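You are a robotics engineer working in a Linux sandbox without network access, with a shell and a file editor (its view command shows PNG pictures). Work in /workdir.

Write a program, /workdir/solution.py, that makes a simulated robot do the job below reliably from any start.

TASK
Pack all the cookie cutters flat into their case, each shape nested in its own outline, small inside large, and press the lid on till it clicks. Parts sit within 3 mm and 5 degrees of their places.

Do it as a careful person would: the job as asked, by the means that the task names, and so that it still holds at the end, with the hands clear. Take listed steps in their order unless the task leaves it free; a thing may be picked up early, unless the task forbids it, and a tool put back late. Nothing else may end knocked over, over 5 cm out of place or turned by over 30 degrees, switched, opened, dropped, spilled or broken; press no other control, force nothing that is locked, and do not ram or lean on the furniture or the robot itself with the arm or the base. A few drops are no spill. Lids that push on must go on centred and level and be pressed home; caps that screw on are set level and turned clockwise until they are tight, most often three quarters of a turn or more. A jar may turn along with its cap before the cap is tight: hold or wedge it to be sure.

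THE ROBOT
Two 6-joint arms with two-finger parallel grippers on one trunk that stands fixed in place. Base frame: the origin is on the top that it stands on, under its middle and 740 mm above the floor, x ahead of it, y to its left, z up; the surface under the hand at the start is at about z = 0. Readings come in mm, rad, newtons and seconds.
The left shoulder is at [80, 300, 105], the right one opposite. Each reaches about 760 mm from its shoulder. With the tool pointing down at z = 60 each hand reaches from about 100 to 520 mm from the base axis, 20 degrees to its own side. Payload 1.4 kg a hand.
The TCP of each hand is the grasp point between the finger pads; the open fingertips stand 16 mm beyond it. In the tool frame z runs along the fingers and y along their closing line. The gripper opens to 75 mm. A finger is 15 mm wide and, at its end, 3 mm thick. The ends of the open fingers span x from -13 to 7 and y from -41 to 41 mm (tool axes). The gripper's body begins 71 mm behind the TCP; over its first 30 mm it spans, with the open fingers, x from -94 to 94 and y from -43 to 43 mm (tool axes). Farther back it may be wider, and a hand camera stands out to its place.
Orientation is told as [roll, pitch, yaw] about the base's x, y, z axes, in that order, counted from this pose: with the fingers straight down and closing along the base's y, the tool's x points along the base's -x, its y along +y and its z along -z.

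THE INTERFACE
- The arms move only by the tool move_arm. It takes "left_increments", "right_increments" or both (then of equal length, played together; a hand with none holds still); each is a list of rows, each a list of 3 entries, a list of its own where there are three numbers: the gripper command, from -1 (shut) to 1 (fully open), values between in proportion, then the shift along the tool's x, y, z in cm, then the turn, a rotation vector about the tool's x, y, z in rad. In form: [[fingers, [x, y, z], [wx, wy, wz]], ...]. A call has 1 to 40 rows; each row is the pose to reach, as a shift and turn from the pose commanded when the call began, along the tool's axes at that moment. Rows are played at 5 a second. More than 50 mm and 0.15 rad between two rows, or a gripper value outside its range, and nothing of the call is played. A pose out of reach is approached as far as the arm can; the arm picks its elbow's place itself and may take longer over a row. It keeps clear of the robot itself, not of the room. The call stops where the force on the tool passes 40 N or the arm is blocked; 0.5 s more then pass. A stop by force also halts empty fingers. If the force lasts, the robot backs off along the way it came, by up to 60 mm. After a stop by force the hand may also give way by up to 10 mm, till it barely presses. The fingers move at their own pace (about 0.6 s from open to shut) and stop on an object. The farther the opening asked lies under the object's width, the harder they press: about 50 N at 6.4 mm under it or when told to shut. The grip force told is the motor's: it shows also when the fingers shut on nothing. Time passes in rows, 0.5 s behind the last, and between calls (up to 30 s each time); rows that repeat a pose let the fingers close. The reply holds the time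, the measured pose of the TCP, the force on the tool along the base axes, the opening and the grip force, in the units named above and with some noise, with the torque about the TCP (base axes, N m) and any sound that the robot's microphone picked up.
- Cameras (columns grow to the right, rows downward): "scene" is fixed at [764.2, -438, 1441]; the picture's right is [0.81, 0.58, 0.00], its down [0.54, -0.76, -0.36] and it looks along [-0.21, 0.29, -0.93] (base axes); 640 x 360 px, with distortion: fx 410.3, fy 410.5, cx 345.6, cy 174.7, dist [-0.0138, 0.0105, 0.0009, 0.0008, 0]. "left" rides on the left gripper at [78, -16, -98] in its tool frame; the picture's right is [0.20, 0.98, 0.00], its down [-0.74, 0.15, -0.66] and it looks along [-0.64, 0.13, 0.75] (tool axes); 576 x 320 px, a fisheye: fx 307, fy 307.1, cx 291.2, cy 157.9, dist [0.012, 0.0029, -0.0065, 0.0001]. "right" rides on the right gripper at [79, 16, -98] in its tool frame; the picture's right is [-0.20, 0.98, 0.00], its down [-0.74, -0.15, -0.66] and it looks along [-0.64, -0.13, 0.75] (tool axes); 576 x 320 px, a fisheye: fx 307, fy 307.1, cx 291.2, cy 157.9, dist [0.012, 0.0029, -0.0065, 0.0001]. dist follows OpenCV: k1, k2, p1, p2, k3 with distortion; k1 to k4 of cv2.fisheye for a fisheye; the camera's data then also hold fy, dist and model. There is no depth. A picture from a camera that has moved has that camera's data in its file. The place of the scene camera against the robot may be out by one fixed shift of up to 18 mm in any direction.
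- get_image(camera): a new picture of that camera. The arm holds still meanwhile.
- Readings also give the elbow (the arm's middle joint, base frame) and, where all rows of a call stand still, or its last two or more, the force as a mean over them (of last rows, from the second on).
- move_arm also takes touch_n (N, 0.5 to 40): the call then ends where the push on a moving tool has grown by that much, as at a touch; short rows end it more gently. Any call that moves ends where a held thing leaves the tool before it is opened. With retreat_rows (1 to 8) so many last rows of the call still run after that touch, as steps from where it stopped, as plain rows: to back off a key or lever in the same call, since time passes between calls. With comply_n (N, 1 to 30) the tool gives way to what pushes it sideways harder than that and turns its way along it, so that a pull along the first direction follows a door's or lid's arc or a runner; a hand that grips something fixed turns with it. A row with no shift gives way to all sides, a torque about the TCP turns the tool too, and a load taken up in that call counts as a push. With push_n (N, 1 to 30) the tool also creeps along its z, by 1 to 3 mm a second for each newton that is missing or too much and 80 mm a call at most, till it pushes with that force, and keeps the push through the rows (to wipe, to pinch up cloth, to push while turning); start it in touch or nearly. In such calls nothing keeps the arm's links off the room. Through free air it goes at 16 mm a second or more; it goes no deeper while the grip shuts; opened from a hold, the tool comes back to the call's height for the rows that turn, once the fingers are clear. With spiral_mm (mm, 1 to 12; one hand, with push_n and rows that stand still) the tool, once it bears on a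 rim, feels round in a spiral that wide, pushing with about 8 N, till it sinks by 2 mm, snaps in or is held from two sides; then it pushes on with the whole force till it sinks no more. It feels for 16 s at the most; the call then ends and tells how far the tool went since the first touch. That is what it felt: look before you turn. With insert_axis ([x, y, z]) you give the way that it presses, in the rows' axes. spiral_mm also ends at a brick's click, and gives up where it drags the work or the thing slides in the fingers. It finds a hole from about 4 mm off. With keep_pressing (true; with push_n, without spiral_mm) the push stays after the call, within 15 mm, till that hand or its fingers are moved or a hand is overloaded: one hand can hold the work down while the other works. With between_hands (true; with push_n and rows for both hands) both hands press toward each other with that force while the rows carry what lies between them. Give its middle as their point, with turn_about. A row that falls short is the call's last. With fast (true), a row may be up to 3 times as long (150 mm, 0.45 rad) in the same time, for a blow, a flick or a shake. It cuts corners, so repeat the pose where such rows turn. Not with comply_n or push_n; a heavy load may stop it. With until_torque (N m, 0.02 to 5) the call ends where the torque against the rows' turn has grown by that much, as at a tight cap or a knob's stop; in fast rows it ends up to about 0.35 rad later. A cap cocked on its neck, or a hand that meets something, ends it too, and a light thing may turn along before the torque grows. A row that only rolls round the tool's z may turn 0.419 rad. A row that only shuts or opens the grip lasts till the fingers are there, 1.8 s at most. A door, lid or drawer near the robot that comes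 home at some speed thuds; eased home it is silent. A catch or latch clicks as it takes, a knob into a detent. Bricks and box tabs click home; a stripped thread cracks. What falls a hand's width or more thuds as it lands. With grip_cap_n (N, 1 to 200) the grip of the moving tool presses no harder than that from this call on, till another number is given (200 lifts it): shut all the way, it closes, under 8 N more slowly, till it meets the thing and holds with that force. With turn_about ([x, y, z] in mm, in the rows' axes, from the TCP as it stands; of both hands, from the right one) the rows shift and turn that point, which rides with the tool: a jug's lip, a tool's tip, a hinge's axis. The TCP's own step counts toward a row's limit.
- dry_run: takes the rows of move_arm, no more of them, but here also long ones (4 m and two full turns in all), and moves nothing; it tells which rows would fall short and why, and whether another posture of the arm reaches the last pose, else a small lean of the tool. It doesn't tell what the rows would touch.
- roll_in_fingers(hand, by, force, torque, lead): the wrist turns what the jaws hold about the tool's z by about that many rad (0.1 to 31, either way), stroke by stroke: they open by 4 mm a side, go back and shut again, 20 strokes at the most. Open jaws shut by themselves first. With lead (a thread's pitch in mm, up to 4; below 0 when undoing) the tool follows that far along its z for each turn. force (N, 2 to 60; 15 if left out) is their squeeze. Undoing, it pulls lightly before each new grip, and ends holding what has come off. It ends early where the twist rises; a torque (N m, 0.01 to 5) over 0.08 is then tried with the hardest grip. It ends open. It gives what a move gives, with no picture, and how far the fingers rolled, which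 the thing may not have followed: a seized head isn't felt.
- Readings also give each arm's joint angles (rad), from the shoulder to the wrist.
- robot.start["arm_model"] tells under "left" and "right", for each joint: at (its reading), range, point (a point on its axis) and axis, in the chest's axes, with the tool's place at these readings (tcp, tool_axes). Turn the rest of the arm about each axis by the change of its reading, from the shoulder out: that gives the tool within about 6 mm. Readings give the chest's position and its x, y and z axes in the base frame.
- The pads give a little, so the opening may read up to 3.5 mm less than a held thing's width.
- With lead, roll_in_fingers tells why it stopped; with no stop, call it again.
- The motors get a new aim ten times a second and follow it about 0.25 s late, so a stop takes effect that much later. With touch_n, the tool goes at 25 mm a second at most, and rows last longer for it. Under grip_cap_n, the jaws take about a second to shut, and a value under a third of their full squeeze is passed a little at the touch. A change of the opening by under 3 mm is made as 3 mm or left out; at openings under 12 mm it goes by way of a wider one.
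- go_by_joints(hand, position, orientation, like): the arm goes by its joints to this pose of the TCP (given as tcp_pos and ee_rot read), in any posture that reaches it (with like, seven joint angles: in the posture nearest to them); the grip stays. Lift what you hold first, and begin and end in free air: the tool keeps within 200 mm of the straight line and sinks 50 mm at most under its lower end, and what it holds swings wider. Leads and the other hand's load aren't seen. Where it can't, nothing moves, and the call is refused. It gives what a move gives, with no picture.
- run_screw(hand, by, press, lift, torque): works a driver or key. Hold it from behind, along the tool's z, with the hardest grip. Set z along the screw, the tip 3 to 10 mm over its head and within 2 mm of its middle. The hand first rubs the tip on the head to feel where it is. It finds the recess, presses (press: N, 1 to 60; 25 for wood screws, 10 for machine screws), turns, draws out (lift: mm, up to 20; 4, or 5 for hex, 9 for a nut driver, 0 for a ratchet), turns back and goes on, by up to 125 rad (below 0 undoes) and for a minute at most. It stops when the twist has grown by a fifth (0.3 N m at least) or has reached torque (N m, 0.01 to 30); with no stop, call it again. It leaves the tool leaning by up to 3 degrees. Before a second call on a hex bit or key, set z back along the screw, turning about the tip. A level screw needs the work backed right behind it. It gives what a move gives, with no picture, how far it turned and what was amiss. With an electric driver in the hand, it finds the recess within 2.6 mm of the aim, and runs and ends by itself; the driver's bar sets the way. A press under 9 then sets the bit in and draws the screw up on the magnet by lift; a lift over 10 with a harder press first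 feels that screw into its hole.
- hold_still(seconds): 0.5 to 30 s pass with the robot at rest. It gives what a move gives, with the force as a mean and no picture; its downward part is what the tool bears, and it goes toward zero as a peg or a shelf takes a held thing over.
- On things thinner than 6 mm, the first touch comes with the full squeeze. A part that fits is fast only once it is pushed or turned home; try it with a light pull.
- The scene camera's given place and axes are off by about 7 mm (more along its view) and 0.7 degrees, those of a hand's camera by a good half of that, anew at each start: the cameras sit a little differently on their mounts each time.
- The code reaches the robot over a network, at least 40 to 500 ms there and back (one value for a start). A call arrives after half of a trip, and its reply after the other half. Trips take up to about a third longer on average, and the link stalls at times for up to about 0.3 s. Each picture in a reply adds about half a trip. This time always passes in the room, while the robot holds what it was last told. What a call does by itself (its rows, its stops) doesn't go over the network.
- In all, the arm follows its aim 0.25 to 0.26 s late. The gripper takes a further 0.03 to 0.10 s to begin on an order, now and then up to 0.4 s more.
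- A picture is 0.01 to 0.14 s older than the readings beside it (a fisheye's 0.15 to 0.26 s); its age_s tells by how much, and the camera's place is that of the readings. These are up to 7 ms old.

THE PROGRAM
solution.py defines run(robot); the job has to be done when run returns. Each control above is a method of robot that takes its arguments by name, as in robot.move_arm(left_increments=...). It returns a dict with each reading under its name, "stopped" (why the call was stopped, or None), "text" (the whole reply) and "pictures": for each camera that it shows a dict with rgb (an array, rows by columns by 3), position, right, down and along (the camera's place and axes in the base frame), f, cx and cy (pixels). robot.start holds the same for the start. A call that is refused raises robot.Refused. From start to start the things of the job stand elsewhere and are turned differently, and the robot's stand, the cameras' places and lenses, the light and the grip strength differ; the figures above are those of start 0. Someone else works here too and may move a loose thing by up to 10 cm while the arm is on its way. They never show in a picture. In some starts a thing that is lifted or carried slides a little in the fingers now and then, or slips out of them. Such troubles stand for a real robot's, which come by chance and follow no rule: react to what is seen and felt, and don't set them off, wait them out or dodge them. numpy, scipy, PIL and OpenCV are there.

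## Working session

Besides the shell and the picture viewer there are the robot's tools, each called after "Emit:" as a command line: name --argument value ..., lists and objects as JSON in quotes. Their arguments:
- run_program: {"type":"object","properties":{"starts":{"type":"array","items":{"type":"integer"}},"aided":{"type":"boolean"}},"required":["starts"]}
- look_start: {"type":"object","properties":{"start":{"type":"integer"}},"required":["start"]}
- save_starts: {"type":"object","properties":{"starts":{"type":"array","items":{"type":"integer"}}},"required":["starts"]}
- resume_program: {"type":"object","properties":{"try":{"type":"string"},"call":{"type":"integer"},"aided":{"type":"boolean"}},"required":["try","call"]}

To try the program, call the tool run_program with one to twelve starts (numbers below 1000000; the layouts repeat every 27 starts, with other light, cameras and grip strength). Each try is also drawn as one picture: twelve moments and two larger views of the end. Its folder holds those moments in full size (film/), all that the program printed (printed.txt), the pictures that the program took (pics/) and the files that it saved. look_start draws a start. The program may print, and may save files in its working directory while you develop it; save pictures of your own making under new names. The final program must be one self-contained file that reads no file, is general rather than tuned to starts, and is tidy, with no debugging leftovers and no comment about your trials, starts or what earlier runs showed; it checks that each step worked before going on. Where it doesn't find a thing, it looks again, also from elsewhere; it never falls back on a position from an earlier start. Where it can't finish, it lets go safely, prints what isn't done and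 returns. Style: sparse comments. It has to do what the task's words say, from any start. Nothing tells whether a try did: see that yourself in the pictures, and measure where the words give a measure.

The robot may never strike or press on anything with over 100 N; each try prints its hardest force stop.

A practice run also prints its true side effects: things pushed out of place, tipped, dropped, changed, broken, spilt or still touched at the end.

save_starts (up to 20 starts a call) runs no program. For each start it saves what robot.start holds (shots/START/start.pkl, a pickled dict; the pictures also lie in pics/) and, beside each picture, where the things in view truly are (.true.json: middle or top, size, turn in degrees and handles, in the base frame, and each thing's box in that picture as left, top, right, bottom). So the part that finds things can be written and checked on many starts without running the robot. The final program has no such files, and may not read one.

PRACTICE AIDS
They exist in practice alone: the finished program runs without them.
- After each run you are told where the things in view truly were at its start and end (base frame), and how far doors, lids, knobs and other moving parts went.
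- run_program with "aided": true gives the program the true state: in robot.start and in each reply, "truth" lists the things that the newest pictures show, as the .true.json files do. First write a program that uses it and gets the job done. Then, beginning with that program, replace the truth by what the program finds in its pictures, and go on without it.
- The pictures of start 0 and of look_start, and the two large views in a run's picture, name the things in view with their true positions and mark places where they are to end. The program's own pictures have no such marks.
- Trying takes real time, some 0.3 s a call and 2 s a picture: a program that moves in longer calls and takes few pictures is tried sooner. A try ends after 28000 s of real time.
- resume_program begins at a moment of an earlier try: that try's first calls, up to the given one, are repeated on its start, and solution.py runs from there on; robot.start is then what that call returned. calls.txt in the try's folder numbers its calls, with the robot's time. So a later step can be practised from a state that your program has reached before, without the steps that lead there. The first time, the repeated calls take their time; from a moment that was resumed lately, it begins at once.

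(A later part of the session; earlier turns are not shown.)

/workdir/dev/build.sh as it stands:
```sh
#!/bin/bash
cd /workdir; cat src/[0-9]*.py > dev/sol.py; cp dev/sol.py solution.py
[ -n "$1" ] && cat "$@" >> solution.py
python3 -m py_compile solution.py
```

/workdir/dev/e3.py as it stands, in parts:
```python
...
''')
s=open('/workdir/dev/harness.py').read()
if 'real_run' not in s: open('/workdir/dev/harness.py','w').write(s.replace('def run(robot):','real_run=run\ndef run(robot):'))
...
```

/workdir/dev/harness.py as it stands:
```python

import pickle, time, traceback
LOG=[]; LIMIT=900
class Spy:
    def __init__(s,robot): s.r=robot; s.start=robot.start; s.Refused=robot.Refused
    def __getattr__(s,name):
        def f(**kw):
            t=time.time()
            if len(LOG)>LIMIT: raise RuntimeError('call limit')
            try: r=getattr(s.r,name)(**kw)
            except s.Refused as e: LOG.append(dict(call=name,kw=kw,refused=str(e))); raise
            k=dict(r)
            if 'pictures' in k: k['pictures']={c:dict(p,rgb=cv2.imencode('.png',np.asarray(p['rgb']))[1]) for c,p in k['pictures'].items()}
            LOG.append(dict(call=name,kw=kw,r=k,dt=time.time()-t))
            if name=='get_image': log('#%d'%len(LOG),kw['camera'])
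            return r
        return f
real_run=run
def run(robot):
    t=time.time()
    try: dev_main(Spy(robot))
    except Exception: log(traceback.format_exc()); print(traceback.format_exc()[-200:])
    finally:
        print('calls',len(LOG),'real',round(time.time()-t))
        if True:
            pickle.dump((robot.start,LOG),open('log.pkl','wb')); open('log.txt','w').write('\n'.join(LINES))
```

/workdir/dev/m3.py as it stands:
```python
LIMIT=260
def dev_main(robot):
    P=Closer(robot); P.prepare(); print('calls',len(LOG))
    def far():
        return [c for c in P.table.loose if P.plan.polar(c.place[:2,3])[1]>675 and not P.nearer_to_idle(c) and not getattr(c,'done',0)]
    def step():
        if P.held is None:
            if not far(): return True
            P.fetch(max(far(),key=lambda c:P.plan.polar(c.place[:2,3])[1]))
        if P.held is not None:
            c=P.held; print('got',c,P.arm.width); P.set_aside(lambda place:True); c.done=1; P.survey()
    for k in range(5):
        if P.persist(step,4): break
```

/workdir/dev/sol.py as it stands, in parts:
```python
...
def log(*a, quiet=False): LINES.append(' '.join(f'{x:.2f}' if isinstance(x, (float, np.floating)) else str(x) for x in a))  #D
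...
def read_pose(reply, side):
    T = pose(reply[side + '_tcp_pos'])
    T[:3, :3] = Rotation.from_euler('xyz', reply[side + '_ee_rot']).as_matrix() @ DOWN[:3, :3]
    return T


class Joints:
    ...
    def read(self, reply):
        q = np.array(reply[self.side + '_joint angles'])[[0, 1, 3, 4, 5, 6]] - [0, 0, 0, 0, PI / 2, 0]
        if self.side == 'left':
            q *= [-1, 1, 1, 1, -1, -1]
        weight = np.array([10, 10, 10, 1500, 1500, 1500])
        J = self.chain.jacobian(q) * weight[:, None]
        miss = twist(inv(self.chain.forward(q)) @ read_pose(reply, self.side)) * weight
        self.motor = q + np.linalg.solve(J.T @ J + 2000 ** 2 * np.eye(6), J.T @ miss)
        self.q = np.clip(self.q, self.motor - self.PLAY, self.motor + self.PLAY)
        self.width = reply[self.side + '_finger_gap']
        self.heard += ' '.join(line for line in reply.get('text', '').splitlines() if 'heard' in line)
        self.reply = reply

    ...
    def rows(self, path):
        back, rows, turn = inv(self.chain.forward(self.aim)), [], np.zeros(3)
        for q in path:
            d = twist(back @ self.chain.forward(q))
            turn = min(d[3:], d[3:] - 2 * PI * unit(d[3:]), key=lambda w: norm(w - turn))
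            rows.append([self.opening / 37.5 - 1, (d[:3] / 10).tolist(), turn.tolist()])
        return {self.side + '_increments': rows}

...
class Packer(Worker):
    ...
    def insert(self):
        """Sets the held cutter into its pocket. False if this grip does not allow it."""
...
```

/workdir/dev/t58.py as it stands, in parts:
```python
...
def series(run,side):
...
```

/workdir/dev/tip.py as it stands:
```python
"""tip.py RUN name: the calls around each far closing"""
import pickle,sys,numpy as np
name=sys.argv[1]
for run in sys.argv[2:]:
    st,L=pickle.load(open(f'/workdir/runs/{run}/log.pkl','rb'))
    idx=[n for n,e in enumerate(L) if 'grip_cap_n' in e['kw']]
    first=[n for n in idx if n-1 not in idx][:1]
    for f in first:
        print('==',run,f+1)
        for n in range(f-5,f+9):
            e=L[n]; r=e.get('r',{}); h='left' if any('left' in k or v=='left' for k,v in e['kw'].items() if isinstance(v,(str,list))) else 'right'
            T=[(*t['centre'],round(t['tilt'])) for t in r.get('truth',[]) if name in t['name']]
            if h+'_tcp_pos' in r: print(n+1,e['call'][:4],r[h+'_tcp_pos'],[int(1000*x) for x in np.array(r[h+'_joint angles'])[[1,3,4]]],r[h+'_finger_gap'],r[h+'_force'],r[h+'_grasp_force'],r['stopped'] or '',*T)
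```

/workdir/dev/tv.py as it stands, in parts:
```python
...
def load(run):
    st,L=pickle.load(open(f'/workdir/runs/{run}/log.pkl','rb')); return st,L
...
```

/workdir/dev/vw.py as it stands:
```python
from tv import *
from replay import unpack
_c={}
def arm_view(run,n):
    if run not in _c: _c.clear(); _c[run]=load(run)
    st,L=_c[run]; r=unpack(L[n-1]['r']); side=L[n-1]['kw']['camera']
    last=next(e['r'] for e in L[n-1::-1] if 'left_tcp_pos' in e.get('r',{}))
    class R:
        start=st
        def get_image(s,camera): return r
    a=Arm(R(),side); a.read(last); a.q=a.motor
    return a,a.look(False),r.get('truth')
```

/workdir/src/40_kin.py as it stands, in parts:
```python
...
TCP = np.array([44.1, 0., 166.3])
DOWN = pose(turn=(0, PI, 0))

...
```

```bash
cd /workdir && sed -i 's/\bSWING\b/BY_BASE/g; s/\bLIFT\b/BY_SHOULDER/g; s/\bWRIST\b/BY_WRIST/g' src/50_arm.py src/70_hand.py && sed -i 's/^DOWN = pose(turn=(0, PI, 0))/&\nBY_BASE, BY_SHOULDER, BY_WRIST = np.eye(6)[[0, 1, 3]]/' src/40_kin.py && grep -n "BY_" src/*.py | cut -c1-170 && dev/build.sh dev/harness.py dev/m3.py
```

```text
src/40_kin.py:6:BY_BASE, BY_SHOULDER, BY_WRIST = np.eye(6)[[0, 1, 3]]
src/50_arm.py:278:        joints = np.array([BY_BASE, BY_SHOULDER, BY_WRIST])
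src/50_arm.py:297:        return BY_SHOULDER * drop / (norm(T[:2, 3] - self.chain.base[:2]) - SHOULDER)
src/70_hand.py:320:                arm.nudge(step * BY_BASE)
src/70_hand.py:323:                    order = arm.motor + arm.friction(arm.drag, BY_SHOULDER, arm.q) + arm.shoulder_turn(foot, miss[2] + 6)
src/70_hand.py:351:        arm.play([arm.aim + BY_WRIST * (arm.motor - arm.aim + .045)])
src/70_hand.py:353:        order = arm.motor + .045 * BY_WRIST + arm.friction(arm.drag, -BY_SHOULDER, arm.q) / 2
src/70_hand.py:358:                order = order + arm.turns_for(tip, foot, (-min(left, 7), 0, 0)) * (BY_SHOULDER + BY_WRIST)
```

Emit:
run_program --starts '[44,71,49,103,75,57,33,76,38,30]' --aided true

```text
start 44: the program ran to its end; ended at 83 s after 57 calls; force stops 0; side effects: none; picture: runs/037_start44/film.png
truly, at the start (base frame, mm): large star cutter middle [414.0, 100.0, 11.0], turned 69.0 degrees; medium star cutter middle [283.0, -34.0, 11.0], turned -116.0 degrees; small star cutter middle [462.0, 26.0, 11.0], turned 117.0 degrees; large heart cutter middle [331.0, -354.0, 11.0], turned -33.0 degrees; medium heart cutter middle [363.0, 4.0, 11.0], turned -97.0 degrees; small heart cutter middle [642.0, -58.0, 11.0], turned -97.0 degrees; large round cutter middle [536.0, -340.0, 11.0], turned -67.0 degrees; medium round cutter middle [267.0, 84.0, 11.0], turned -62.0 degrees; small round cutter middle [801.0, -358.0, 11.0], turned 130.0 degrees; tiny round cutter middle [138.0, -160.0, 11.0], turned -28.0 degrees; large square cutter middle [388.0, -461.0, 11.0], turned -158.0 degrees; medium square cutter middle [95.0, -34.0, 11.0], turned -3.0 degrees; small square cutter middle [270.0, -171.0, 11.0], turned 171.0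 degrees; cutter case lid middle [702.0, -578.0, 21.0], turned 35.0 degrees; cookie cutter case middle [438.0, -198.0, 18.0], turned -45.0 degrees
truly, at the end (base frame, mm): large star cutter middle [414.0, 100.0, 11.0], turned 69.0 degrees; medium star cutter middle [283.0, -34.0, 11.0], turned -116.0 degrees; small star cutter middle [462.0, 26.0, 11.0], turned 117.0 degrees; large heart cutter middle [331.0, -354.0, 11.0], turned -33.0 degrees; medium heart cutter middle [363.0, 4.0, 11.0], turned -97.0 degrees; small heart cutter middle [642.0, -58.0, 11.0], turned -97.0 degrees; large round cutter middle [536.0, -340.0, 11.0], turned -67.0 degrees; medium round cutter middle [267.0, 84.0, 11.0], turned -62.0 degrees; small round cutter middle [318.0, -568.0, 11.0], turned -49.0 degrees; tiny round cutter middle [138.0, -160.0, 11.0], turned -28.0 degrees; large square cutter middle [388.0, -461.0, 11.0], turned -158.0 degrees; medium square cutter middle [95.0, -34.0, 11.0], turned -3.0 degrees; small square cutter middle [270.0, -171.0, 11.0], turned 171.0 degrees; cutter case lid middle [702.0, -578.0, 21.0], turned 35.0 degrees; cookie cutter case middle [438.0, -198.0, 18.0], turned -45.0 degrees
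calls 21
got small round cutter 4.5
calls 57 real 112

start 71: the program ran to its end; ended at 85 s after 69 calls; force stops 0; side effects: cc round small is still touched; picture: runs/037_start71/film.png
truly, at the start (base frame, mm): large star cutter middle [414.0, 100.0, 11.0], turned 69.0 degrees; medium star cutter middle [283.0, -34.0, 11.0], turned -116.0 degrees; small star cutter middle [462.0, 26.0, 11.0], turned 117.0 degrees; large heart cutter middle [331.0, -354.0, 11.0], turned -33.0 degrees; medium heart cutter middle [363.0, 4.0, 11.0], turned -97.0 degrees; small heart cutter middle [642.0, -58.0, 11.0], turned -97.0 degrees; large round cutter middle [536.0, -340.0, 11.0], turned -67.0 degrees; medium round cutter middle [267.0, 84.0, 11.0], turned -62.0 degrees; small round cutter middle [801.0, -358.0, 11.0], turned 130.0 degrees; tiny round cutter middle [138.0, -160.0, 11.0], turned -28.0 degrees; large square cutter middle [388.0, -461.0, 11.0], turned -158.0 degrees; medium square cutter middle [95.0, -34.0, 11.0], turned -3.0 degrees; small square cutter middle [270.0, -171.0, 11.0], turned 171.0 degrees; cutter case lid middle [702.0, -578.0, 21.0], turned 35.0 degrees; cookie cutter case middle [438.0, -198.0, 18.0], turned -45.0 degrees
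truly, at the end (base frame, mm): large star cutter middle [414.0, 100.0, 11.0], turned 69.0 degrees; medium star cutter middle [283.0, -34.0, 11.0], turned -116.0 degrees; small star cutter middle [462.0, 26.0, 11.0], turned 117.0 degrees; large heart cutter middle [331.0, -354.0, 11.0], turned -33.0 degrees; medium heart cutter middle [363.0, 4.0, 11.0], turned -97.0 degrees; small heart cutter middle [642.0, -58.0, 11.0], turned -97.0 degrees; large round cutter middle [536.0, -340.0, 11.0], turned -67.0 degrees; medium round cutter middle [267.0, 84.0, 11.0], turned -62.0 degrees; small round cutter middle [779.0, -357.0, 75.0], turned 121.0 degrees; tiny round cutter middle [138.0, -160.0, 11.0], turned -28.0 degrees; large square cutter middle [388.0, -461.0, 11.0], turned -158.0 degrees; medium square cutter middle [95.0, -34.0, 11.0], turned -3.0 degrees; small square cutter middle [270.0, -171.0, 11.0], turned 171.0 degrees; cutter case lid middle [702.0, -578.0, 21.0], turned 35.0 degrees; cookie cutter case middle [438.0, -198.0, 18.0], turned -45.0 degrees
calls 21
got small round cutter 4.8
Trying again: there is no free spot for the small round cutter.
got small round cutter 4.8
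Trying again: there is no free spot for the small round cutter.
got small round cutter 4.8
Trying again: there is no free spot for the small round cutter.
got small round cutter 4.8
in
    if P.persist(step,4): break
       ~~~~~~~~~^^^^^^^^
  File "solution.py", line 1813, in persist
    raise Trouble(trouble)
<run_path>.Trouble: there is no free spot for the small round cutter

calls 69 real 124

start 49: the program ran to its end; ended at 113 s after 78 calls; force stops 3, the hardest at 40 N; side effects: none; picture: runs/037_start49/film.png
truly, at the start (base frame, mm): large star cutter middle [447.0, 402.0, 11.0], turned -68.0 degrees; medium star cutter middle [810.0, 399.0, 11.0], turned -127.0 degrees; small star cutter middle [329.0, 562.0, 11.0], turned 144.0 degrees; large heart cutter middle [259.0, 48.0, 11.0], turned -115.0 degrees; medium heart cutter middle [294.0, 465.0, 11.0], turned -93.0 degrees; small heart cutter middle [140.0, 77.0, 11.0], turned 127.0 degrees; large round cutter middle [113.0, -78.0, 11.0], turned 87.0 degrees; medium round cutter middle [468.0, 70.0, 11.0], turned 104.0 degrees; small round cutter middle [227.0, 273.0, 11.0], turned 154.0 degrees; tiny round cutter middle [626.0, 355.0, 11.0], turned -177.0 degrees; large square cutter middle [188.0, 170.0, 11.0], turned -68.0 degrees; medium square cutter middle [605.0, 223.0, 11.0], turned 62.0 degrees; small square cutter middle [273.0, 367.0, 11.0], turned 180.0 degrees; cutter case lid middle [388.0, -206.0, 21.0], turned 71.0 degrees; cookie cutter case middle [368.0, 198.0, 18.0], turned -135.0 degrees
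truly, at the end (base frame, mm): large star cutter middle [447.0, 402.0, 11.0], turned -68.0 degrees; medium star cutter middle [818.0, 408.0, 11.0], turned -123.0 degrees; small star cutter middle [329.0, 562.0, 11.0], turned 144.0 degrees; large heart cutter middle [259.0, 48.0, 11.0], turned -115.0 degrees; medium heart cutter middle [294.0, 465.0, 11.0], turned -93.0 degrees; small heart cutter middle [140.0, 77.0, 11.0], turned 127.0 degrees; large round cutter middle [113.0, -78.0, 11.0], turned 87.0 degrees; medium round cutter middle [468.0, 70.0, 11.0], turned 104.0 degrees; small round cutter middle [227.0, 273.0, 11.0], turned 154.0 degrees; tiny round cutter middle [626.0, 355.0, 11.0], turned -177.0 degrees; large square cutter middle [188.0, 170.0, 11.0], turned -68.0 degrees; medium square cutter middle [605.0, 223.0, 11.0], turned 62.0 degrees; small square cutter middle [273.0, 367.0, 11.0], turned 180.0 degrees; cutter case lid middle [388.0, -206.0, 21.0], turned 71.0 degrees
calls 21
Trying again: the arm was stopped.
Trying again: the medium star cutter does not show in the fingers.
The medium star cutter has slipped out of the fingers.
Trying again: the arm was stopped.
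ion.py", line 2315, in dev_main
    if P.persist(step,4): break
       ~~~~~~~~~^^^^^^^^
  File "solution.py", line 1813, in persist
    raise Trouble(trouble)
<run_path>.Trouble: the arm was stopped

calls 78 real 141

start 103: the program ran to its end; ended at 94 s after 61 calls; force stops 0; side effects: none; picture: runs/037_start103/film.png
truly, at the start (base frame, mm): large star cutter middle [447.0, 402.0, 11.0], turned -68.0 degrees; medium star cutter middle [810.0, 399.0, 11.0], turned -127.0 degrees; small star cutter middle [329.0, 562.0, 11.0], turned 144.0 degrees; large heart cutter middle [259.0, 48.0, 11.0], turned -115.0 degrees; medium heart cutter middle [294.0, 465.0, 11.0], turned -93.0 degrees; small heart cutter middle [140.0, 77.0, 11.0], turned 127.0 degrees; large round cutter middle [113.0, -78.0, 11.0], turned 87.0 degrees; medium round cutter middle [468.0, 70.0, 11.0], turned 104.0 degrees; small round cutter middle [227.0, 273.0, 11.0], turned 154.0 degrees; tiny round cutter middle [626.0, 355.0, 11.0], turned -177.0 degrees; large square cutter middle [188.0, 170.0, 11.0], turned -68.0 degrees; medium square cutter middle [605.0, 223.0, 11.0], turned 62.0 degrees; small square cutter middle [273.0, 367.0, 11.0], turned 180.0 degrees; cutter case lid middle [388.0, -206.0, 21.0], turned 71.0 degrees; cookie cutter case middle [368.0, 198.0, 18.0], turned -135.0 degrees
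truly, at the end (base frame, mm): large star cutter middle [447.0, 402.0, 11.0], turned -68.0 degrees; medium star cutter middle [495.0, 311.0, 11.0], turned 7.0 degrees; small star cutter middle [329.0, 562.0, 11.0], turned 144.0 degrees; large heart cutter middle [259.0, 48.0, 11.0], turned -115.0 degrees; medium heart cutter middle [294.0, 465.0, 11.0], turned -93.0 degrees; small heart cutter middle [140.0, 77.0, 11.0], turned 127.0 degrees; large round cutter middle [113.0, -78.0, 11.0], turned 87.0 degrees; medium round cutter middle [468.0, 70.0, 11.0], turned 104.0 degrees; small round cutter middle [227.0, 273.0, 11.0], turned 154.0 degrees; tiny round cutter middle [626.0, 355.0, 11.0], turned -177.0 degrees; large square cutter middle [188.0, 170.0, 11.0], turned -68.0 degrees; medium square cutter middle [605.0, 223.0, 11.0], turned 62.0 degrees; small square cutter middle [273.0, 367.0, 11.0], turned 180.0 degrees; cutter case lid middle [388.0, -206.0, 21.0], turned 71.0 degrees; cookie cutter case middle [368.0, 198.0, 18.0], turned -135.0 degrees
calls 21
got medium star cutter 4.1
calls 61 real 126

start 75: the program ran to its end; ended at 70 s after 58 calls; force stops 0; side effects: cc round small is still touched; picture: runs/037_start75/film.png
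truly, at the start (base frame, mm): large star cutter middle [298.0, 212.0, 11.0], turned -75.0 degrees; medium star cutter middle [420.0, 6.0, 11.0], turned -90.0 degrees; small star cutter middle [473.0, -436.0, 11.0], turned 91.0 degrees; large heart cutter middle [423.0, -524.0, 11.0], turned -107.0 degrees; medium heart cutter middle [318.0, 23.0, 11.0], turned -150.0 degrees; small heart cutter middle [778.0, -365.0, 11.0], turned 75.0 degrees; large round cutter middle [708.0, -479.0, 11.0], turned -151.0 degrees; medium round cutter middle [272.0, -316.0, 11.0], turned 56.0 degrees; small round cutter middle [792.0, -263.0, 11.0], turned -28.0 degrees; tiny round cutter middle [60.0, -114.0, 11.0], turned 62.0 degrees; large square cutter middle [625.0, -396.0, 11.0], turned -24.0 degrees; medium square cutter middle [209.0, 106.0, 11.0], turned 25.0 degrees; small square cutter middle [281.0, -89.0, 11.0], turned -92.0 degrees; cutter case lid middle [700.0, -99.0, 21.0], turned -119.0 degrees; cookie cutter case middle [438.0, -198.0, 18.0], turned -45.0 degrees
truly, at the end (base frame, mm): large star cutter middle [298.0, 212.0, 11.0], turned -75.0 degrees; medium star cutter middle [420.0, 6.0, 11.0], turned -90.0 degrees; small star cutter middle [473.0, -436.0, 11.0], turned 91.0 degrees; large heart cutter middle [423.0, -524.0, 11.0], turned -107.0 degrees; medium heart cutter middle [318.0, 23.0, 11.0], turned -150.0 degrees; small heart cutter middle [778.0, -365.0, 11.0], turned 75.0 degrees; large round cutter middle [708.0, -479.0, 11.0], turned -151.0 degrees; small round cutter middle [771.0, -268.0, 81.0], turned -41.0 degrees; tiny round cutter middle [60.0, -114.0, 11.0], turned 62.0 degrees; large square cutter middle [625.0, -396.0, 11.0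], turned -24.0 degrees; medium square cutter middle [209.0, 106.0, 11.0], turned 25.0 degrees; small square cutter middle [281.0, -89.0, 11.0], turned -92.0 degrees; cutter case lid middle [700.0, -99.0, 21.0], turned -119.0 degrees; cookie cutter case middle [438.0, -198.0, 18.0], turned -45.0 degrees
calls 21
got small round cutter 4.8
Trying again: there is no free spot for the small round cutter.
got small round cutter 4.8
Trying again: there is no free spot for the small round cutter.
got small round cutter 4.8
Trying again: there is no free spot for the small round cutter.
got small round cutter 4.8
in
    if P.persist(step,4): break
       ~~~~~~~~~^^^^^^^^
  File "solution.py", line 1813, in persist
    raise Trouble(trouble)
<run_path>.Trouble: there is no free spot for the small round cutter

calls 58 real 108

start 57: the program ran to its end; ended at 124 s after 101 calls; force stops 0; side effects: cc round small is still touched; picture: runs/037_start57/film.png
truly, at the start (base frame, mm): large star cutter middle [362.0, 130.0, 11.0], turned 155.0 degrees; medium star cutter middle [127.0, -39.0, 11.0], turned -95.0 degrees; small star cutter middle [327.0, -364.0, 11.0], turned 94.0 degrees; large heart cutter middle [425.0, -616.0, 11.0], turned -151.0 degrees; medium heart cutter middle [245.0, -151.0, 11.0], turned -132.0 degrees; small heart cutter middle [498.0, -462.0, 11.0], turned -113.0 degrees; large round cutter middle [788.0, -521.0, 11.0], turned 0.0 degrees; medium round cutter middle [206.0, -248.0, 11.0], turned -38.0 degrees; small round cutter middle [753.0, -373.0, 11.0], turned -32.0 degrees; tiny round cutter middle [228.0, -63.0, 11.0], turned -61.0 degrees; large square cutter middle [278.0, -294.0, 11.0], turned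 119.0 degrees; medium square cutter middle [425.0, 10.0, 11.0], turned -146.0 degrees; small square cutter middle [485.0, -52.0, 11.0], turned -9.0 degrees; cutter case lid middle [807.0, -121.0, 21.0], turned 89.0 degrees; cookie cutter case middle [438.0, -198.0, 18.0], turned -45.0 degrees
truly, at the end (base frame, mm): large star cutter middle [362.0, 130.0, 11.0], turned 155.0 degrees; medium star cutter middle [127.0, -39.0, 11.0], turned -95.0 degrees; small star cutter middle [327.0, -364.0, 11.0], turned 94.0 degrees; large heart cutter middle [425.0, -616.0, 11.0], turned -151.0 degrees; medium heart cutter middle [245.0, -151.0, 11.0], turned -132.0 degrees; large round cutter middle [372.0, -510.0, 11.0], turned 158.0 degrees; medium round cutter middle [206.0, -248.0, 11.0], turned -38.0 degrees; small round cutter middle [737.0, -370.0, 81.0], turned -43.0 degrees; tiny round cutter middle [228.0, -63.0, 11.0], turned -61.0 degrees; large square cutter middle [278.0, -294.0, 11.0], turned 119.0 degrees; medium square cutter middle [425.0, 10.0, 11.0], turned -146.0 degrees; small square cutter middle [485.0, -52.0, 11.0], turned -9.0 degrees; cutter case lid middle [807.0, -121.0, 21.0], turned 89.0 degrees; cookie cutter case middle [438.0, -198.0, 18.0], turned -45.0 degrees
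calls 21
got large round cutter 3.5
got small round cutter 4.8
Trying again: there is no free spot for the small round cutter.
got small round cutter 4.8
Trying again: there is no free spot for the small round cutter.
got small round cutter 4.8
Trying again: there is no free spot for the small round cutter.
got small round cutter 4.8
in
    if P.persist(step,4): break
       ~~~~~~~~~^^^^^^^^
  File "solution.py", line 1813, in persist
    raise Trouble(trouble)
<run_path>.Trouble: there is no free spot for the small round cutter

calls 101 real 177

start 33: the program ran to its end; ended at 111 s after 95 calls; force stops 0; side effects: cc round small is still touched; picture: runs/037_start33/film.png
truly, at the start (base frame, mm): large star cutter middle [73.0, -132.0, 11.0], turned 39.0 degrees; medium star cutter middle [333.0, -105.0, 11.0], turned -92.0 degrees; small star cutter middle [485.0, 115.0, 11.0], turned -56.0 degrees; large heart cutter middle [614.0, -233.0, 11.0], turned -57.0 degrees; medium heart cutter middle [257.0, 14.0, 11.0], turned 72.0 degrees; small heart cutter middle [517.0, -244.0, 11.0], turned 140.0 degrees; large round cutter middle [803.0, -160.0, 11.0], turned 114.0 degrees; medium round cutter middle [422.0, -275.0, 11.0], turned 130.0 degrees; small round cutter middle [741.0, -325.0, 11.0], turned 137.0 degrees; tiny round cutter middle [257.0, -59.0, 11.0], turned -163.0 degrees; large square cutter middle [489.0, 215.0, 11.0], turned 108.0 degrees; medium square cutter middle [334.0, -383.0, 11.0], turned -94.0 degrees; small square cutter middle [255.0, 188.0, 11.0], turned 112.0 degrees; cutter case lid middle [793.0, 60.0, 21.0], turned 30.0 degrees; cookie cutter case middle [500.0, -80.0, 18.0], turned 0.0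 degrees
truly, at the end (base frame, mm): large star cutter middle [73.0, -132.0, 11.0], turned 39.0 degrees; medium star cutter middle [333.0, -105.0, 11.0], turned -92.0 degrees; small star cutter middle [485.0, 115.0, 11.0], turned -56.0 degrees; large heart cutter middle [614.0, -233.0, 11.0], turned -57.0 degrees; medium heart cutter middle [257.0, 14.0, 11.0], turned 72.0 degrees; small heart cutter middle [517.0, -244.0, 11.0], turned 140.0 degrees; large round cutter middle [429.0, -408.0, 11.0], turned -20.0 degrees; medium round cutter middle [422.0, -275.0, 11.0], turned 130.0 degrees; small round cutter middle [722.0, -323.0, 84.0], turned 126.0 degrees; tiny round cutter middle [257.0, -59.0, 11.0], turned -163.0 degrees; large square cutter middle [489.0, 215.0, 11.0], turned 108.0 degrees; medium square cutter middle [334.0, -383.0, 11.0], turned -94.0 degrees; small square cutter middle [255.0, 188.0, 11.0], turned 112.0 degrees; cutter case lid middle [793.0, 60.0, 21.0], turned 30.0 degrees; cookie cutter case middle [500.0, -80.0, 18.0], turned 0.0 degrees
calls 21
got large round cutter 3.5
got small round cutter 5.2
Trying again: there is no free spot for the small round cutter.
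got small round cutter 5.2
Trying again: there is no free spot for the small round cutter.
got small round cutter 5.2
Trying again: there is no free spot for the small round cutter.
got small round cutter 5.2
in
    if P.persist(step,4): break
       ~~~~~~~~~^^^^^^^^
  File "solution.py", line 1813, in persist
    raise Trouble(trouble)
<run_path>.Trouble: there is no free spot for the small round cutter

calls 95 real 169

start 76: the program ran to its end; ended at 84 s after 57 calls; force stops 2, the hardest at 40 N; side effects: none; picture: runs/037_start76/film.png
truly, at the start (base frame, mm): large star cutter middle [447.0, 402.0, 11.0], turned -68.0 degrees; medium star cutter middle [810.0, 399.0, 11.0], turned -127.0 degrees; small star cutter middle [329.0, 562.0, 11.0], turned 144.0 degrees; large heart cutter middle [259.0, 48.0, 11.0], turned -115.0 degrees; medium heart cutter middle [294.0, 465.0, 11.0], turned -93.0 degrees; small heart cutter middle [140.0, 77.0, 11.0], turned 127.0 degrees; large round cutter middle [113.0, -78.0, 11.0], turned 87.0 degrees; medium round cutter middle [468.0, 70.0, 11.0], turned 104.0 degrees; small round cutter middle [227.0, 273.0, 11.0], turned 154.0 degrees; tiny round cutter middle [626.0, 355.0, 11.0], turned -177.0 degrees; large square cutter middle [188.0, 170.0, 11.0], turned -68.0 degrees; medium square cutter middle [605.0, 223.0, 11.0], turned 62.0 degrees; small square cutter middle [273.0, 367.0, 11.0], turned 180.0 degrees; cutter case lid middle [388.0, -206.0, 21.0], turned 71.0 degrees; cookie cutter case middle [368.0, 198.0, 18.0], turned -135.0 degrees
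truly, at the end (base frame, mm): large star cutter middle [447.0, 402.0, 11.0], turned -68.0 degrees; medium star cutter middle [812.0, 348.0, 11.0], turned -127.0 degrees; small star cutter middle [329.0, 562.0, 11.0], turned 144.0 degrees; large heart cutter middle [259.0, 48.0, 11.0], turned -115.0 degrees; medium heart cutter middle [294.0, 465.0, 11.0], turned -93.0 degrees; small heart cutter middle [140.0, 77.0, 11.0], turned 127.0 degrees; large round cutter middle [113.0, -78.0, 11.0], turned 87.0 degrees; medium round cutter middle [468.0, 70.0, 11.0], turned 104.0 degrees; tiny round cutter middle [626.0, 355.0, 11.0], turned -177.0 degrees; large square cutter middle [188.0, 170.0, 11.0], turned -68.0 degrees; medium square cutter middle [605.0, 223.0, 11.0], turned 62.0 degrees; small square cutter middle [273.0, 367.0, 11.0], turned 180.0 degrees; cutter case lid middle [388.0, -206.0, 21.0], turned 71.0 degrees; cookie cutter case middle [368.0, 198.0, 18.0], turned -135.0 degrees
calls 21
Trying again: the medium star cutter is not where it was.
Trying again: the medium star cutter is not where it was.
Trying again: the arm was stopped.
ion.py", line 2315, in dev_main
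    if P.persist(step,4): break
       ~~~~~~~~~^^^^^^^^
  File "solution.py", line 1813, in persist
    raise Trouble(trouble)
<run_path>.Trouble: the arm was stopped

calls 57 real 102

start 38: the program ran to its end; ended at 101 s after 59 calls; force stops 0; side effects: none; picture: runs/037_start38/film.png
truly, at the start (base frame, mm): large star cutter middle [286.0, -135.0, 11.0], turned 78.0 degrees; medium star cutter middle [464.0, -5.0, 11.0], turned 52.0 degrees; small star cutter middle [333.0, -317.0, 11.0], turned -15.0 degrees; large heart cutter middle [438.0, -568.0, 11.0], turned 149.0 degrees; medium heart cutter middle [305.0, -10.0, 11.0], turned 41.0 degrees; small heart cutter middle [535.0, -356.0, 11.0], turned -33.0 degrees; large round cutter middle [375.0, -432.0, 11.0], turned -51.0 degrees; medium round cutter middle [183.0, 113.0, 11.0], turned -87.0 degrees; small round cutter middle [602.0, -572.0, 11.0], turned 81.0 degrees; tiny round cutter middle [142.0, -172.0, 11.0], turned 82.0 degrees; large square cutter middle [762.0, -436.0, 11.0], turned 13.0 degrees; medium square cutter middle [171.0, -239.0, 11.0], turned -49.0 degrees; small square cutter middle [198.0, -73.0, 11.0], turned -29.0 degrees; cutter case lid middle [781.0, -172.0, 21.0], turned -168.0 degrees; cookie cutter case middle [438.0, -198.0, 18.0], turned -45.0 degrees
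truly, at the end (base frame, mm): large star cutter middle [286.0, -135.0, 11.0], turned 78.0 degrees; medium star cutter middle [464.0, -5.0, 11.0], turned 52.0 degrees; small star cutter middle [333.0, -317.0, 11.0], turned -15.0 degrees; large heart cutter middle [438.0, -568.0, 11.0], turned 149.0 degrees; medium heart cutter middle [305.0, -10.0, 11.0], turned 41.0 degrees; small heart cutter middle [535.0, -356.0, 11.0], turned -33.0 degrees; large round cutter middle [375.0, -432.0, 11.0], turned -51.0 degrees; medium round cutter middle [183.0, 113.0, 11.0], turned -87.0 degrees; small round cutter middle [602.0, -572.0, 11.0], turned 81.0 degrees; tiny round cutter middle [142.0, -172.0, 11.0], turned 82.0 degrees; large square cutter middle [504.0, -493.0, 11.0], turned -31.0 degrees; medium square cutter middle [171.0, -239.0, 11.0], turned -49.0 degrees; small square cutter middle [198.0, -73.0, 11.0], turned -29.0 degrees; cutter case lid middle [781.0, -172.0, 21.0], turned -168.0 degrees; cookie cutter case middle [438.0, -198.0, 18.0], turned -45.0 degrees
calls 21
got large square cutter 1.4
calls 59 real 121

start 30: the program ran to its end; ended at 162 s after 100 calls; force stops 0; side effects: cc round small is still touched; picture: runs/037_start30/film.png
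truly, at the start (base frame, mm): large star cutter middle [362.0, 130.0, 11.0], turned 155.0 degrees; medium star cutter middle [127.0, -39.0, 11.0], turned -95.0 degrees; small star cutter middle [327.0, -364.0, 11.0], turned 94.0 degrees; large heart cutter middle [425.0, -616.0, 11.0], turned -151.0 degrees; medium heart cutter middle [245.0, -151.0, 11.0], turned -132.0 degrees; small heart cutter middle [498.0, -462.0, 11.0], turned -113.0 degrees; large round cutter middle [788.0, -521.0, 11.0], turned 0.0 degrees; medium round cutter middle [206.0, -248.0, 11.0], turned -38.0 degrees; small round cutter middle [753.0, -373.0, 11.0], turned -32.0 degrees; tiny round cutter middle [228.0, -63.0, 11.0], turned -61.0 degrees; large square cutter middle [278.0, -294.0, 11.0], turned 119.0 degrees; medium square cutter middle [425.0, 10.0, 11.0], turned -146.0 degrees; small square cutter middle [485.0, -52.0, 11.0], turned -9.0 degrees; cutter case lid middle [807.0, -121.0, 21.0], turned 89.0 degrees; cookie cutter case middle [438.0, -198.0, 18.0], turned -45.0 degrees
truly, at the end (base frame, mm): large star cutter middle [362.0, 130.0, 11.0], turned 155.0 degrees; medium star cutter middle [127.0, -39.0, 11.0], turned -95.0 degrees; small star cutter middle [327.0, -364.0, 11.0], turned 94.0 degrees; large heart cutter middle [425.0, -616.0, 11.0], turned -151.0 degrees; medium heart cutter middle [245.0, -151.0, 11.0], turned -132.0 degrees; small heart cutter middle [498.0, -462.0, 11.0], turned -113.0 degrees; large round cutter middle [371.0, -511.0, 11.0], turned 161.0 degrees; medium round cutter middle [206.0, -248.0, 11.0], turned -38.0 degrees; small round cutter middle [736.0, -371.0, 85.0], turned -43.0 degrees; tiny round cutter middle [228.0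, -63.0, 11.0], turned -61.0 degrees; large square cutter middle [278.0, -294.0, 11.0], turned 119.0 degrees; medium square cutter middle [425.0, 10.0, 11.0], turned -146.0 degrees; small square cutter middle [485.0, -52.0, 11.0], turned -9.0 degrees; cutter case lid middle [807.0, -121.0, 21.0], turned 89.0 degrees; cookie cutter case middle [438.0, -198.0, 18.0], turned -45.0 degrees
calls 21
got large round cutter 3.4
got small round cutter 4.9
Trying again: there is no free spot for the small round cutter.
got small round cutter 4.9
Trying again: there is no free spot for the small round cutter.
got small round cutter 4.9
Trying again: there is no free spot for the small round cutter.
got small round cutter 4.9
in
    if P.persist(step,4): break
       ~~~~~~~~~^^^^^^^^
  File "solution.py", line 1813, in persist
    raise Trouble(trouble)
<run_path>.Trouble: there is no free spot for the small round cutter

calls 100 real 197
```

```bash
cd /workdir && for s in 49 76; do echo == $s; grep -vE "^(tip|follow|nudge|case|#|again)" runs/037_start$s/log.txt | sed -E 's/right_tcp.*//; s/left joints allow.*//' | cut -c1-200 | tail -n +4 | head -44; done; python3 dev/tip.py "medium star" 037_start49
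```

```text
== 49
spot 1 [789.3 396.9] 0.00 star 0.94 123
pick medium star cutter [791.1 391.3  -0.1] cost 14.41 q [   63.5  1220.    606.3   368.   -444.9 -1931.4] tilt 0.94 25.57
STOP : [24.8, -300.2, 362.9] 
TROUBLE the arm was stopped
survey 0 0 0 0 0 1 1 1 2 2 2 3 2 1st [-19.8 -10.9]
pick medium star cutter [803.8 394.   -0.3] cost 18.24 q [   56.2  1212.3   674.2   232.7  -473.1 -1906.1] tilt 1.02 25.61
creep [-6.7  0.5  3.1] 0.96 [796.8 393.2  -2.4] 0.00 [   55.4  1190.6   735.1   208.7  -472.8 -1908.2] [ -5.8  26.3 -10.7  -7.1  -0.7   1.3]
creep [-5.5  1.7  2.5] 0.97 [796.3 392.6  -0.5] 0.00 [   62.1  1189.8   732.8   210.9  -473.  -1907.8] [ 2.7  0.7  2.3 -2.2  0.2 -0.3]
creep [-5.9  2.3 -0.3] 0.96 [796.5 392.2   0.3] 0.00 [   62.3  1193.7   729.7   214.6  -471.7 -1908.3] [ 1.6 -3.8  3.1 -3.7 -1.3  0.5]
creep [-5.6  1.5 -0.1] 0.96 [795.6 392.7  -2.1] 0.00 [   60.5  1196.    737.1   204.1  -473.  -1908.2] [ 1.8 31.1 -7.4 10.6  1.4 -0.2]
creep [-4.6  1.3 -0.2] 0.97 [796.5 392.2  -1.4] 0.00 [   62.6  1204.3   724.    203.6  -471.  -1908.2] [  0.9  30.    5.7 -14.   -0.6  -0.1]
creep [-2.5 -0.3  0. ] 0.98 [796.2 392.5  -1.3] 0.00 [   62.5  1208.6   728.    179.8  -471.4 -1907.9] [  2.1  32.9   1.7 -15.1  -0.3  -0.4]
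creep [-0.5 -1.   0.1] 1.00 [796.9 393.3  -0.9] 0.00 [   63.4  1211.2   741.8   139.7  -471.1 -1907.7] [  2.9  34.  -12.1  12.1  -0.5  -0.6]
take medium star cutter 4.42 0.00 [-18.2   4.4   0.1]
steady 0.00 0.07
held 0.07 6 [-12.4   1.6   4.3 -12.1  92.2  88.2]
TROUBLE the medium star cutter does not show in the fingers
steady 0.00 0.13
held 0.13 13 [-19.4   1.6   4.9 112.  141.4 446.1]
survey 0 0 0 0 0 1 1 1 2 2 2 3 2 1 [-19.8 -10.9]
spot 1 [789.9 397.5] 0.00 star 0.90 116
pick medium star cutter [800.  400.7   0.5] cost 20.85 q [   48.8  1239.2   627.6   271.2  -536.  -1964.1] tilt 1.02 25.61
pick medium star cutter [810.6 401.7   0.4] cost 21.87 q [   44.8  1305.1   524.1   265.3  -555.1 -1948.1] tilt 1.06 25.58
STOP : [24.8, -300.2, 362.9] 
TROUBLE the arm was stopped
survey 0 0 0 0 0 1 1 1 2 2 2 3 2 1st [-18.9  -8.1]
pick medium star cutter [810.6 401.7   0.4] cost 23.87 q [   44.8  1305.1   524.1   265.3  -555.1 -1948.1] tilt 1.06 25.58
STOP : [24.8, -300.2, 362.9] 
TROUBLE the arm was stopped
Traceback (most recent call last):
  File "solution.py", line 1809, in persist
    return step()
  File "solution.py", line 2311, in step
    P.fetch(max(far(),key=lambda c:P.plan.polar(c.place[:2,3])[1]))
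    ~~~~~~~^^^^^^^^^^^^^^^^^^^^^^^^^^^^^^^^^^^^^^^^^^^^^^^^^^^^^^^^
  File "solution.py", line 2051, in fetch
    if cutter is None or self.take(cutter):
                         ~~~~~~~~~^^^^^^^^
  File "solution.py", line 2046, in take
    or self.pick(cutter, lambda: plan.pinches(cutter), self.see_again))
       ~~~~~~~~~^^^^^^^^^^^^^^^^^^^^^^^^^^^^^^^^^^^^^^^^^^^^^^^^^^^^^^
  File "solution.py", line 1729, in pick
    arm, grip = self.arm, self.reach(thing, grips, see)
                          ~~~~~~~~~~^^^^^^^^^^^^^^^^^^^
== 76
spot 1 [787.1 408.4] 0.00 star 0.95 125
pick medium star cutter [790.3 391.5  -0.1] cost 14.29 q [   64.1  1214.2   617.6   360.1  -444.8 -1926.3] tilt 0.94 25.57
TROUBLE the medium star cutter is not where it was
survey 0 0 0 0 1 1 1 2 2 3 2 2 1 [-15.3  -2. ]
spot 1 [790.3 391.5] 0.00 heart 0.26 31
spot 1 [790.3 391.5] 0.00 star 0.98 102
pick medium star cutter [793.  339.   -0.1] cost 15.34 q [  -32.6  1196.3   677.8   309.4  -532.2 -1982.9] tilt 0.98 25.61
pick medium star cutter [798.4 341.3  -0.1] cost 16.06 q [  -33.4  1253.9   559.4   375.9  -537.5 -1988.3] tilt 0.98 25.61
TROUBLE the medium star cutter is not where it was
survey 0 0 0 0 1 1 1 2 2 3 2 2 1 1st [-15.3  -2. ]
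pick medium star cutter [807.2 340.1   1. ] cost 20.14 q [  -39.4  1294.6   502.6   348.5  -557.5 -1973.3] tilt 1.02 25.61
STOP : [25.9, -300.1, 362.8] 
TROUBLE the arm was stopped
survey 0 0 0 0 1 1 1 2 2 3 2 2 1 1st [-15.3  -2. ]
pick medium star cutter [807.2 340.1   1. ] cost 22.13 q [  -39.4  1294.6   502.6   348.5  -557.5 -1973.3] tilt 1.02 25.61
STOP : [25.9, -300.1, 362.8] 
TROUBLE the arm was stopped
Traceback (most recent call last):
  File "solution.py", line 1809, in persist
    return step()
  File "solution.py", line 2311, in step
    P.fetch(max(far(),key=lambda c:P.plan.polar(c.place[:2,3])[1]))
    ~~~~~~~^^^^^^^^^^^^^^^^^^^^^^^^^^^^^^^^^^^^^^^^^^^^^^^^^^^^^^^^
  File "solution.py", line 2051, in fetch
    if cutter is None or self.take(cutter):
                         ~~~~~~~~~^^^^^^^^
  File "solution.py", line 2046, in take
    or self.pick(cutter, lambda: plan.pinches(cutter), self.see_again))
       ~~~~~~~~~^^^^^^^^^^^^^^^^^^^^^^^^^^^^^^^^^^^^^^^^^^^^^^^^^^^^^^
  File "solution.py", line 1729, in pick
    arm, grip = self.arm, self.reach(thing, grips, see)
                          ~~~~~~~~~~^^^^^^^^^^^^^^^^^^^
  File "solution.py", line 1633, in reach
    grip = self.hover(thing, grips())
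  File "solution.py", line 1625, in hover
    self.travel(path)
    ~~~~~~~~~~~^^^^^^
  File "solution.py", line 1439, in travel
    self.move(path)
    ~~~~~~~~~^^^^^^
  File "solution.py", line 1436, in move
    raise Trouble('the arm was stopped')
<run_path>.Trouble: the arm was stopped

== 037_start49 58
53 move [789.2, 385.0, 54.5] [1213, 738, 141] 25.1 [-1.5, 0.3, 1.8] 0.0  (811.0, 400.0, 11.0, 0)
54 move [788.5, 385.2, 52.7] [1213, 738, 148] 18.1 [-1.0, 0.0, 2.4] 0.8  (813.0, 401.0, 11.0, 0)
55 move [788.6, 384.1, 55.0] [1210, 737, 154] 18.1 [4.6, 1.0, -0.6] 0.9  (813.0, 401.0, 11.0, 0)
56 move [785.6, 384.2, 55.2] [1199, 744, 176] 18.2 [3.3, -0.6, 0.0] 0.8  (810.0, 401.0, 11.0, 0)
57 move [780.1, 384.0, 55.1] [1182, 749, 222] 18.2 [-0.1, 0.8, -0.3] 0.6  (804.0, 400.0, 11.0, 0)
58 move [774.1, 384.1, 55.4] [1162, 757, 269] 0.0 [-5.6, -1.3, -0.3] 43.3  (818.0, 408.0, 11.0, 0)
59 move [772.8, 382.5, 104.9] [1082, 761, 293] 0.0 [1.9, 0.5, -1.8] 42.8  (818.0, 408.0, 11.0, 0)
61 move [772.8, 382.5, 105.3] [1080, 761, 293] 0.0 [0.6, -0.4, -2.1] 42.9  (818.0, 408.0, 11.0, 0)
65 move [727.5, 370.5, 104.3] [937, 885, 449] 74.5 [9.0, 1.5, 0.3] 0.0  (818.0, 408.0, 11.0, 0)
66 go_b [726.8, 370.1, 102.2] [934, 895, 442] 74.5 [-4.0, -1.3, -1.8] 0.2  (818.0, 408.0, 11.0, 0)
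```

```bash
cd /workdir && cat dev/t58.py | head -30; cat > dev/stops.py <<'EOF'
import pickle,sys,numpy as np
sys.path.insert(0,'/workdir/dev')
from sol import *
for run in sys.argv[1:]:
    st,L=pickle.load(open(f'/workdir/runs/{run}/log.pkl','rb'))
    for n,e in enumerate(L):
        r=e.get('r',{})
        if r.get('stopped'):
            h='left' if 'left_increments' in e['kw'] or e['kw'].get('hand')=='left' else 'right'
            p=[x['r'] for x in L[:n] if h+'_tcp_pos' in x.get('r',{})][-1]
            rows=e['kw'].get(h+'_increments',[])
            print(run,n+1,len(rows),'dt',round(r['time_s']-p['time_s'],1),r['stopped'][:150],'\n   from',np.array(p[h+'_joint angles'])[[1,3,4]],p[h+'_force'],'to',np.array(r[h+'_joint angles'])[[1,3,4]],r[h+'_force'])
            print('   ',r['text'].split('chest axes')[-1][60:400].replace('\n',' '))
EOF
python3 dev/stops.py 037_start49 037_start76 035_start44
```

```text
"""commanded (integrated from rows, own IK) vs read joints"""
from vw import *
import sys
def series(run,side):
    st,L=load(run); a=Arm(Dummy(st),side); C=None
    for n,e in enumerate(L,1):
        r=e.get('r',{}); kw=e['kw']
        if e['call']=='go_by_joints' and kw['hand']==side and r:
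            C=pose(kw['position']); C[:3,:3]=Rotation.from_euler('xyz',kw['orientation']).as_matrix()@DOWN[:3,:3]; P=[C]
        elif e['call']=='move_arm' and side+'_increments' in kw and C is not None:
            P=[C@pose(np.array(x[1])*10,x[2]) for x in kw[side+'_increments']]; C=P[-1]
        else: continue
        a.read(r); yield n,e['call'],[a.chain.inverse(p) for p in P],a.motor.copy(),r
if __name__=='__main__':
  run=sys.argv[1]; side='left' if run[-2:] in('49','76') else 'right'; last=np.zeros(6)
  for n,c,Q,m,r in series(run,side):
    if int(sys.argv[2])<=n<=int(sys.argv[3]): print(n,c[:4],len(Q),(m*1000).round()[1:4],'moved',((m-last)*1000).round()[1:4],'cmd-read',((Q[-1]-m)*1000).round()[1:4],'first-last',((Q[0]-last)*1000).round()[1:4],r[side+'_force'])
    last=m
037_start49 31 24 dt 3.7 stopped in row 12 (left hand): the force on the tool passed its limit at 40 N (the readings are from after the stop); the commanded pose is now the me 
   from [1.2 0.6 0.4] [5.7, 0.0, 0.8] to [1.2 0.6 0.4] [11.3, 0.1, -1.3]
    so far: 1, the hardest at 40 N stopped in row 12 (left hand): the force on the tool passed its limit at 40 N (the readings are from after the stop); the commanded pose is now the measured one
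037_start49 73 10 dt 4.1 stopped in row 10 (left hand): the force on the tool passed its limit at 40 N (the readings are from after the stop); the commanded pose is now the me 
   from [1.2 0.6 0.3] [6.0, 0.3, 0.7] to [1.3 0.6 0.3] [7.4, 0.1, -0.3]
    so far: 2, the hardest at 40 N stopped in row 10 (left hand): the force on the tool passed its limit at 40 N (the readings are from after the stop); the commanded pose is now the measured one
037_start49 78 6 dt 4.1 stopped in row 6 (left hand): the force on the tool passed its limit at 40 N (the readings are from after the stop); the commanded pose is now the mea 
   from [1.1 0.6 0.3] [-3.9, 0.2, -0.4] to [1.3 0.6 0.3] [2.5, 0.5, -2.3]
    so far: 3, the hardest at 40 N stopped in row 6 (left hand): the force on the tool passed its limit at 40 N (the readings are from after the stop); the commanded pose is now the measured one
037_start76 52 9 dt 4.2 stopped in row 9 (left hand): the force on the tool passed its limit at 40 N (the readings are from after the stop); the commanded pose is now the mea 
   from [1.2 0.6 0.4] [-6.9, 1.7, -3.6] to [1.2 0.6 0.4] [3.9, -0.9, -1.3]
    so far: 1, the hardest at 40 N stopped in row 9 (left hand): the force on the tool passed its limit at 40 N (the readings are from after the stop); the commanded pose is now the measured one
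037_start76 57 7 dt 4.0 stopped in row 7 (left hand): the force on the tool passed its limit at 40 N (the readings are from after the stop); the commanded pose is now the mea 
   from [1.1 0.7 0.3] [-4.4, 0.1, -1.2] to [1.2 0.6 0.3] [-5.8, -0.2, -2.8]
    so far: 2, the hardest at 40 N stopped in row 7 (left hand): the force on the tool passed its limit at 40 N (the readings are from after the stop); the commanded pose is now the measured one
035_start44 55 24 dt 6.6 stopped in row 22 (right hand): the held thing left the tool; the commanded pose is now the measured one 
   from [1.2 0.7 0.3] [-0.6, 0.0, -2.6] to [0.7 1.  1.3] [0.8, -0.1, -0.2]
    d in row 22 (right hand): the held thing left the tool; the commanded pose is now the measured one
```

```bash
cd /workdir/dev && cat > t70.py <<'EOF'
from t58 import *
np.set_printoptions(precision=1,suppress=True,linewidth=200)
for run,ns in (('037_start49',(31,73,78)),('037_start76',(52,57))):
    last=None
    for n,c,Q,m,r in series(run,'left'):
        if n in ns:
            print(run,n,'from',(last*1000).round()[1:4],'to',(m*1000).round()[1:4]); print('  ',' '.join('%d/%d'%(q[1]*1000,q[2]*1000) for q in Q))
        last=m
# force vs (aim - motor) for stretched postures
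import glob,os
A=[]
for d in sorted(glob.glob('../runs/03[5-7]_start*')):
    run=os.path.basename(d); side='left' if int(run.split('start')[1])%27==22 else 'right'
    try:
        for n,c,Q,m,r in series(run,side):
            if m[2]<.72 and not r['stopped'] and c=='move_arm':
                F=np.array(r[side+'_force']); rad=F[0]*np.cos(m[0])+F[1]*np.sin(m[0])
                A.append([*m[1:4],*(Q[-1]-m)[1:4],rad,F[2]])
    except Exception as e: print(run,e)
A=np.array(A); print(len(A))
for lo,hi in ((.4,.58),(.58,.62),(.62,.68),(.68,.72)):
    B=A[(A[:,1]>lo)&(A[:,1]<=hi)]
    w=np.linalg.lstsq(np.c_[B[:,3:6]*1000,np.ones(len(B))],B[:,6],rcond=None)[0]
    print(lo,hi,len(B),(w*[100,100,100,1]),'res',(np.c_[B[:,3:6]*1000,np.ones(len(B))]@w-B[:,6]).std(),'max',abs(B[:,6]).max())
EOF
python3 t70.py
```

```text
037_start49 31 from [1171.  630.  367.] to [1223.  623.  414.]
   1168/629 1177/614 1186/598 1194/582 1201/569 1209/556 1216/543 1223/529 1230/517 1236/506 1242/495 1248/484 1254/473 1260/462 1265/453 1269/445 1274/436 1278/428 1283/419 1288/411 1292/402 1298/397 1304/397 1310/397
037_start49 73 from [1206.  616.  292.] to [1260.  602.  257.]
   1168/619 1140/616 1140/616 1140/616 1177/581 1211/549 1242/520 1270/510 1270/510 1270/510
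037_start49 78 from [1136.  635.  251.] to [1253.  620.  260.]
   1179/587 1214/554 1242/522 1270/510 1270/510 1270/510
037_start76 52 from [1180.  583.  397.] to [1230.  618.  351.]
   1136/582 1136/582 1136/582 1174/550 1208/520 1240/493 1268/482 1268/482 1268/482
037_start76 57 from [1093.  672.  346.] to [1227.  588.  345.]
   1144/609 1186/567 1215/529 1241/496 1268/482 1268/482 1268/482
372
0.4 0.58 4 [-4.  37.4 13.8 -0.1] res 1.6727196487175537e-15 max 11.818506089360708
0.58 0.62 54 [-17.1  22.7   2.3  -0.2] res 5.51955732929813 max 30.410751565564787
0.62 0.68 167 [-13.7  -9.1   3.4  -1.4] res 5.346333506257109 max 12.24455686951401
0.68 0.72 147 [-16.2   0.9   4.5  -0.6] res 4.129490248448236 max 13.083356693160106
```

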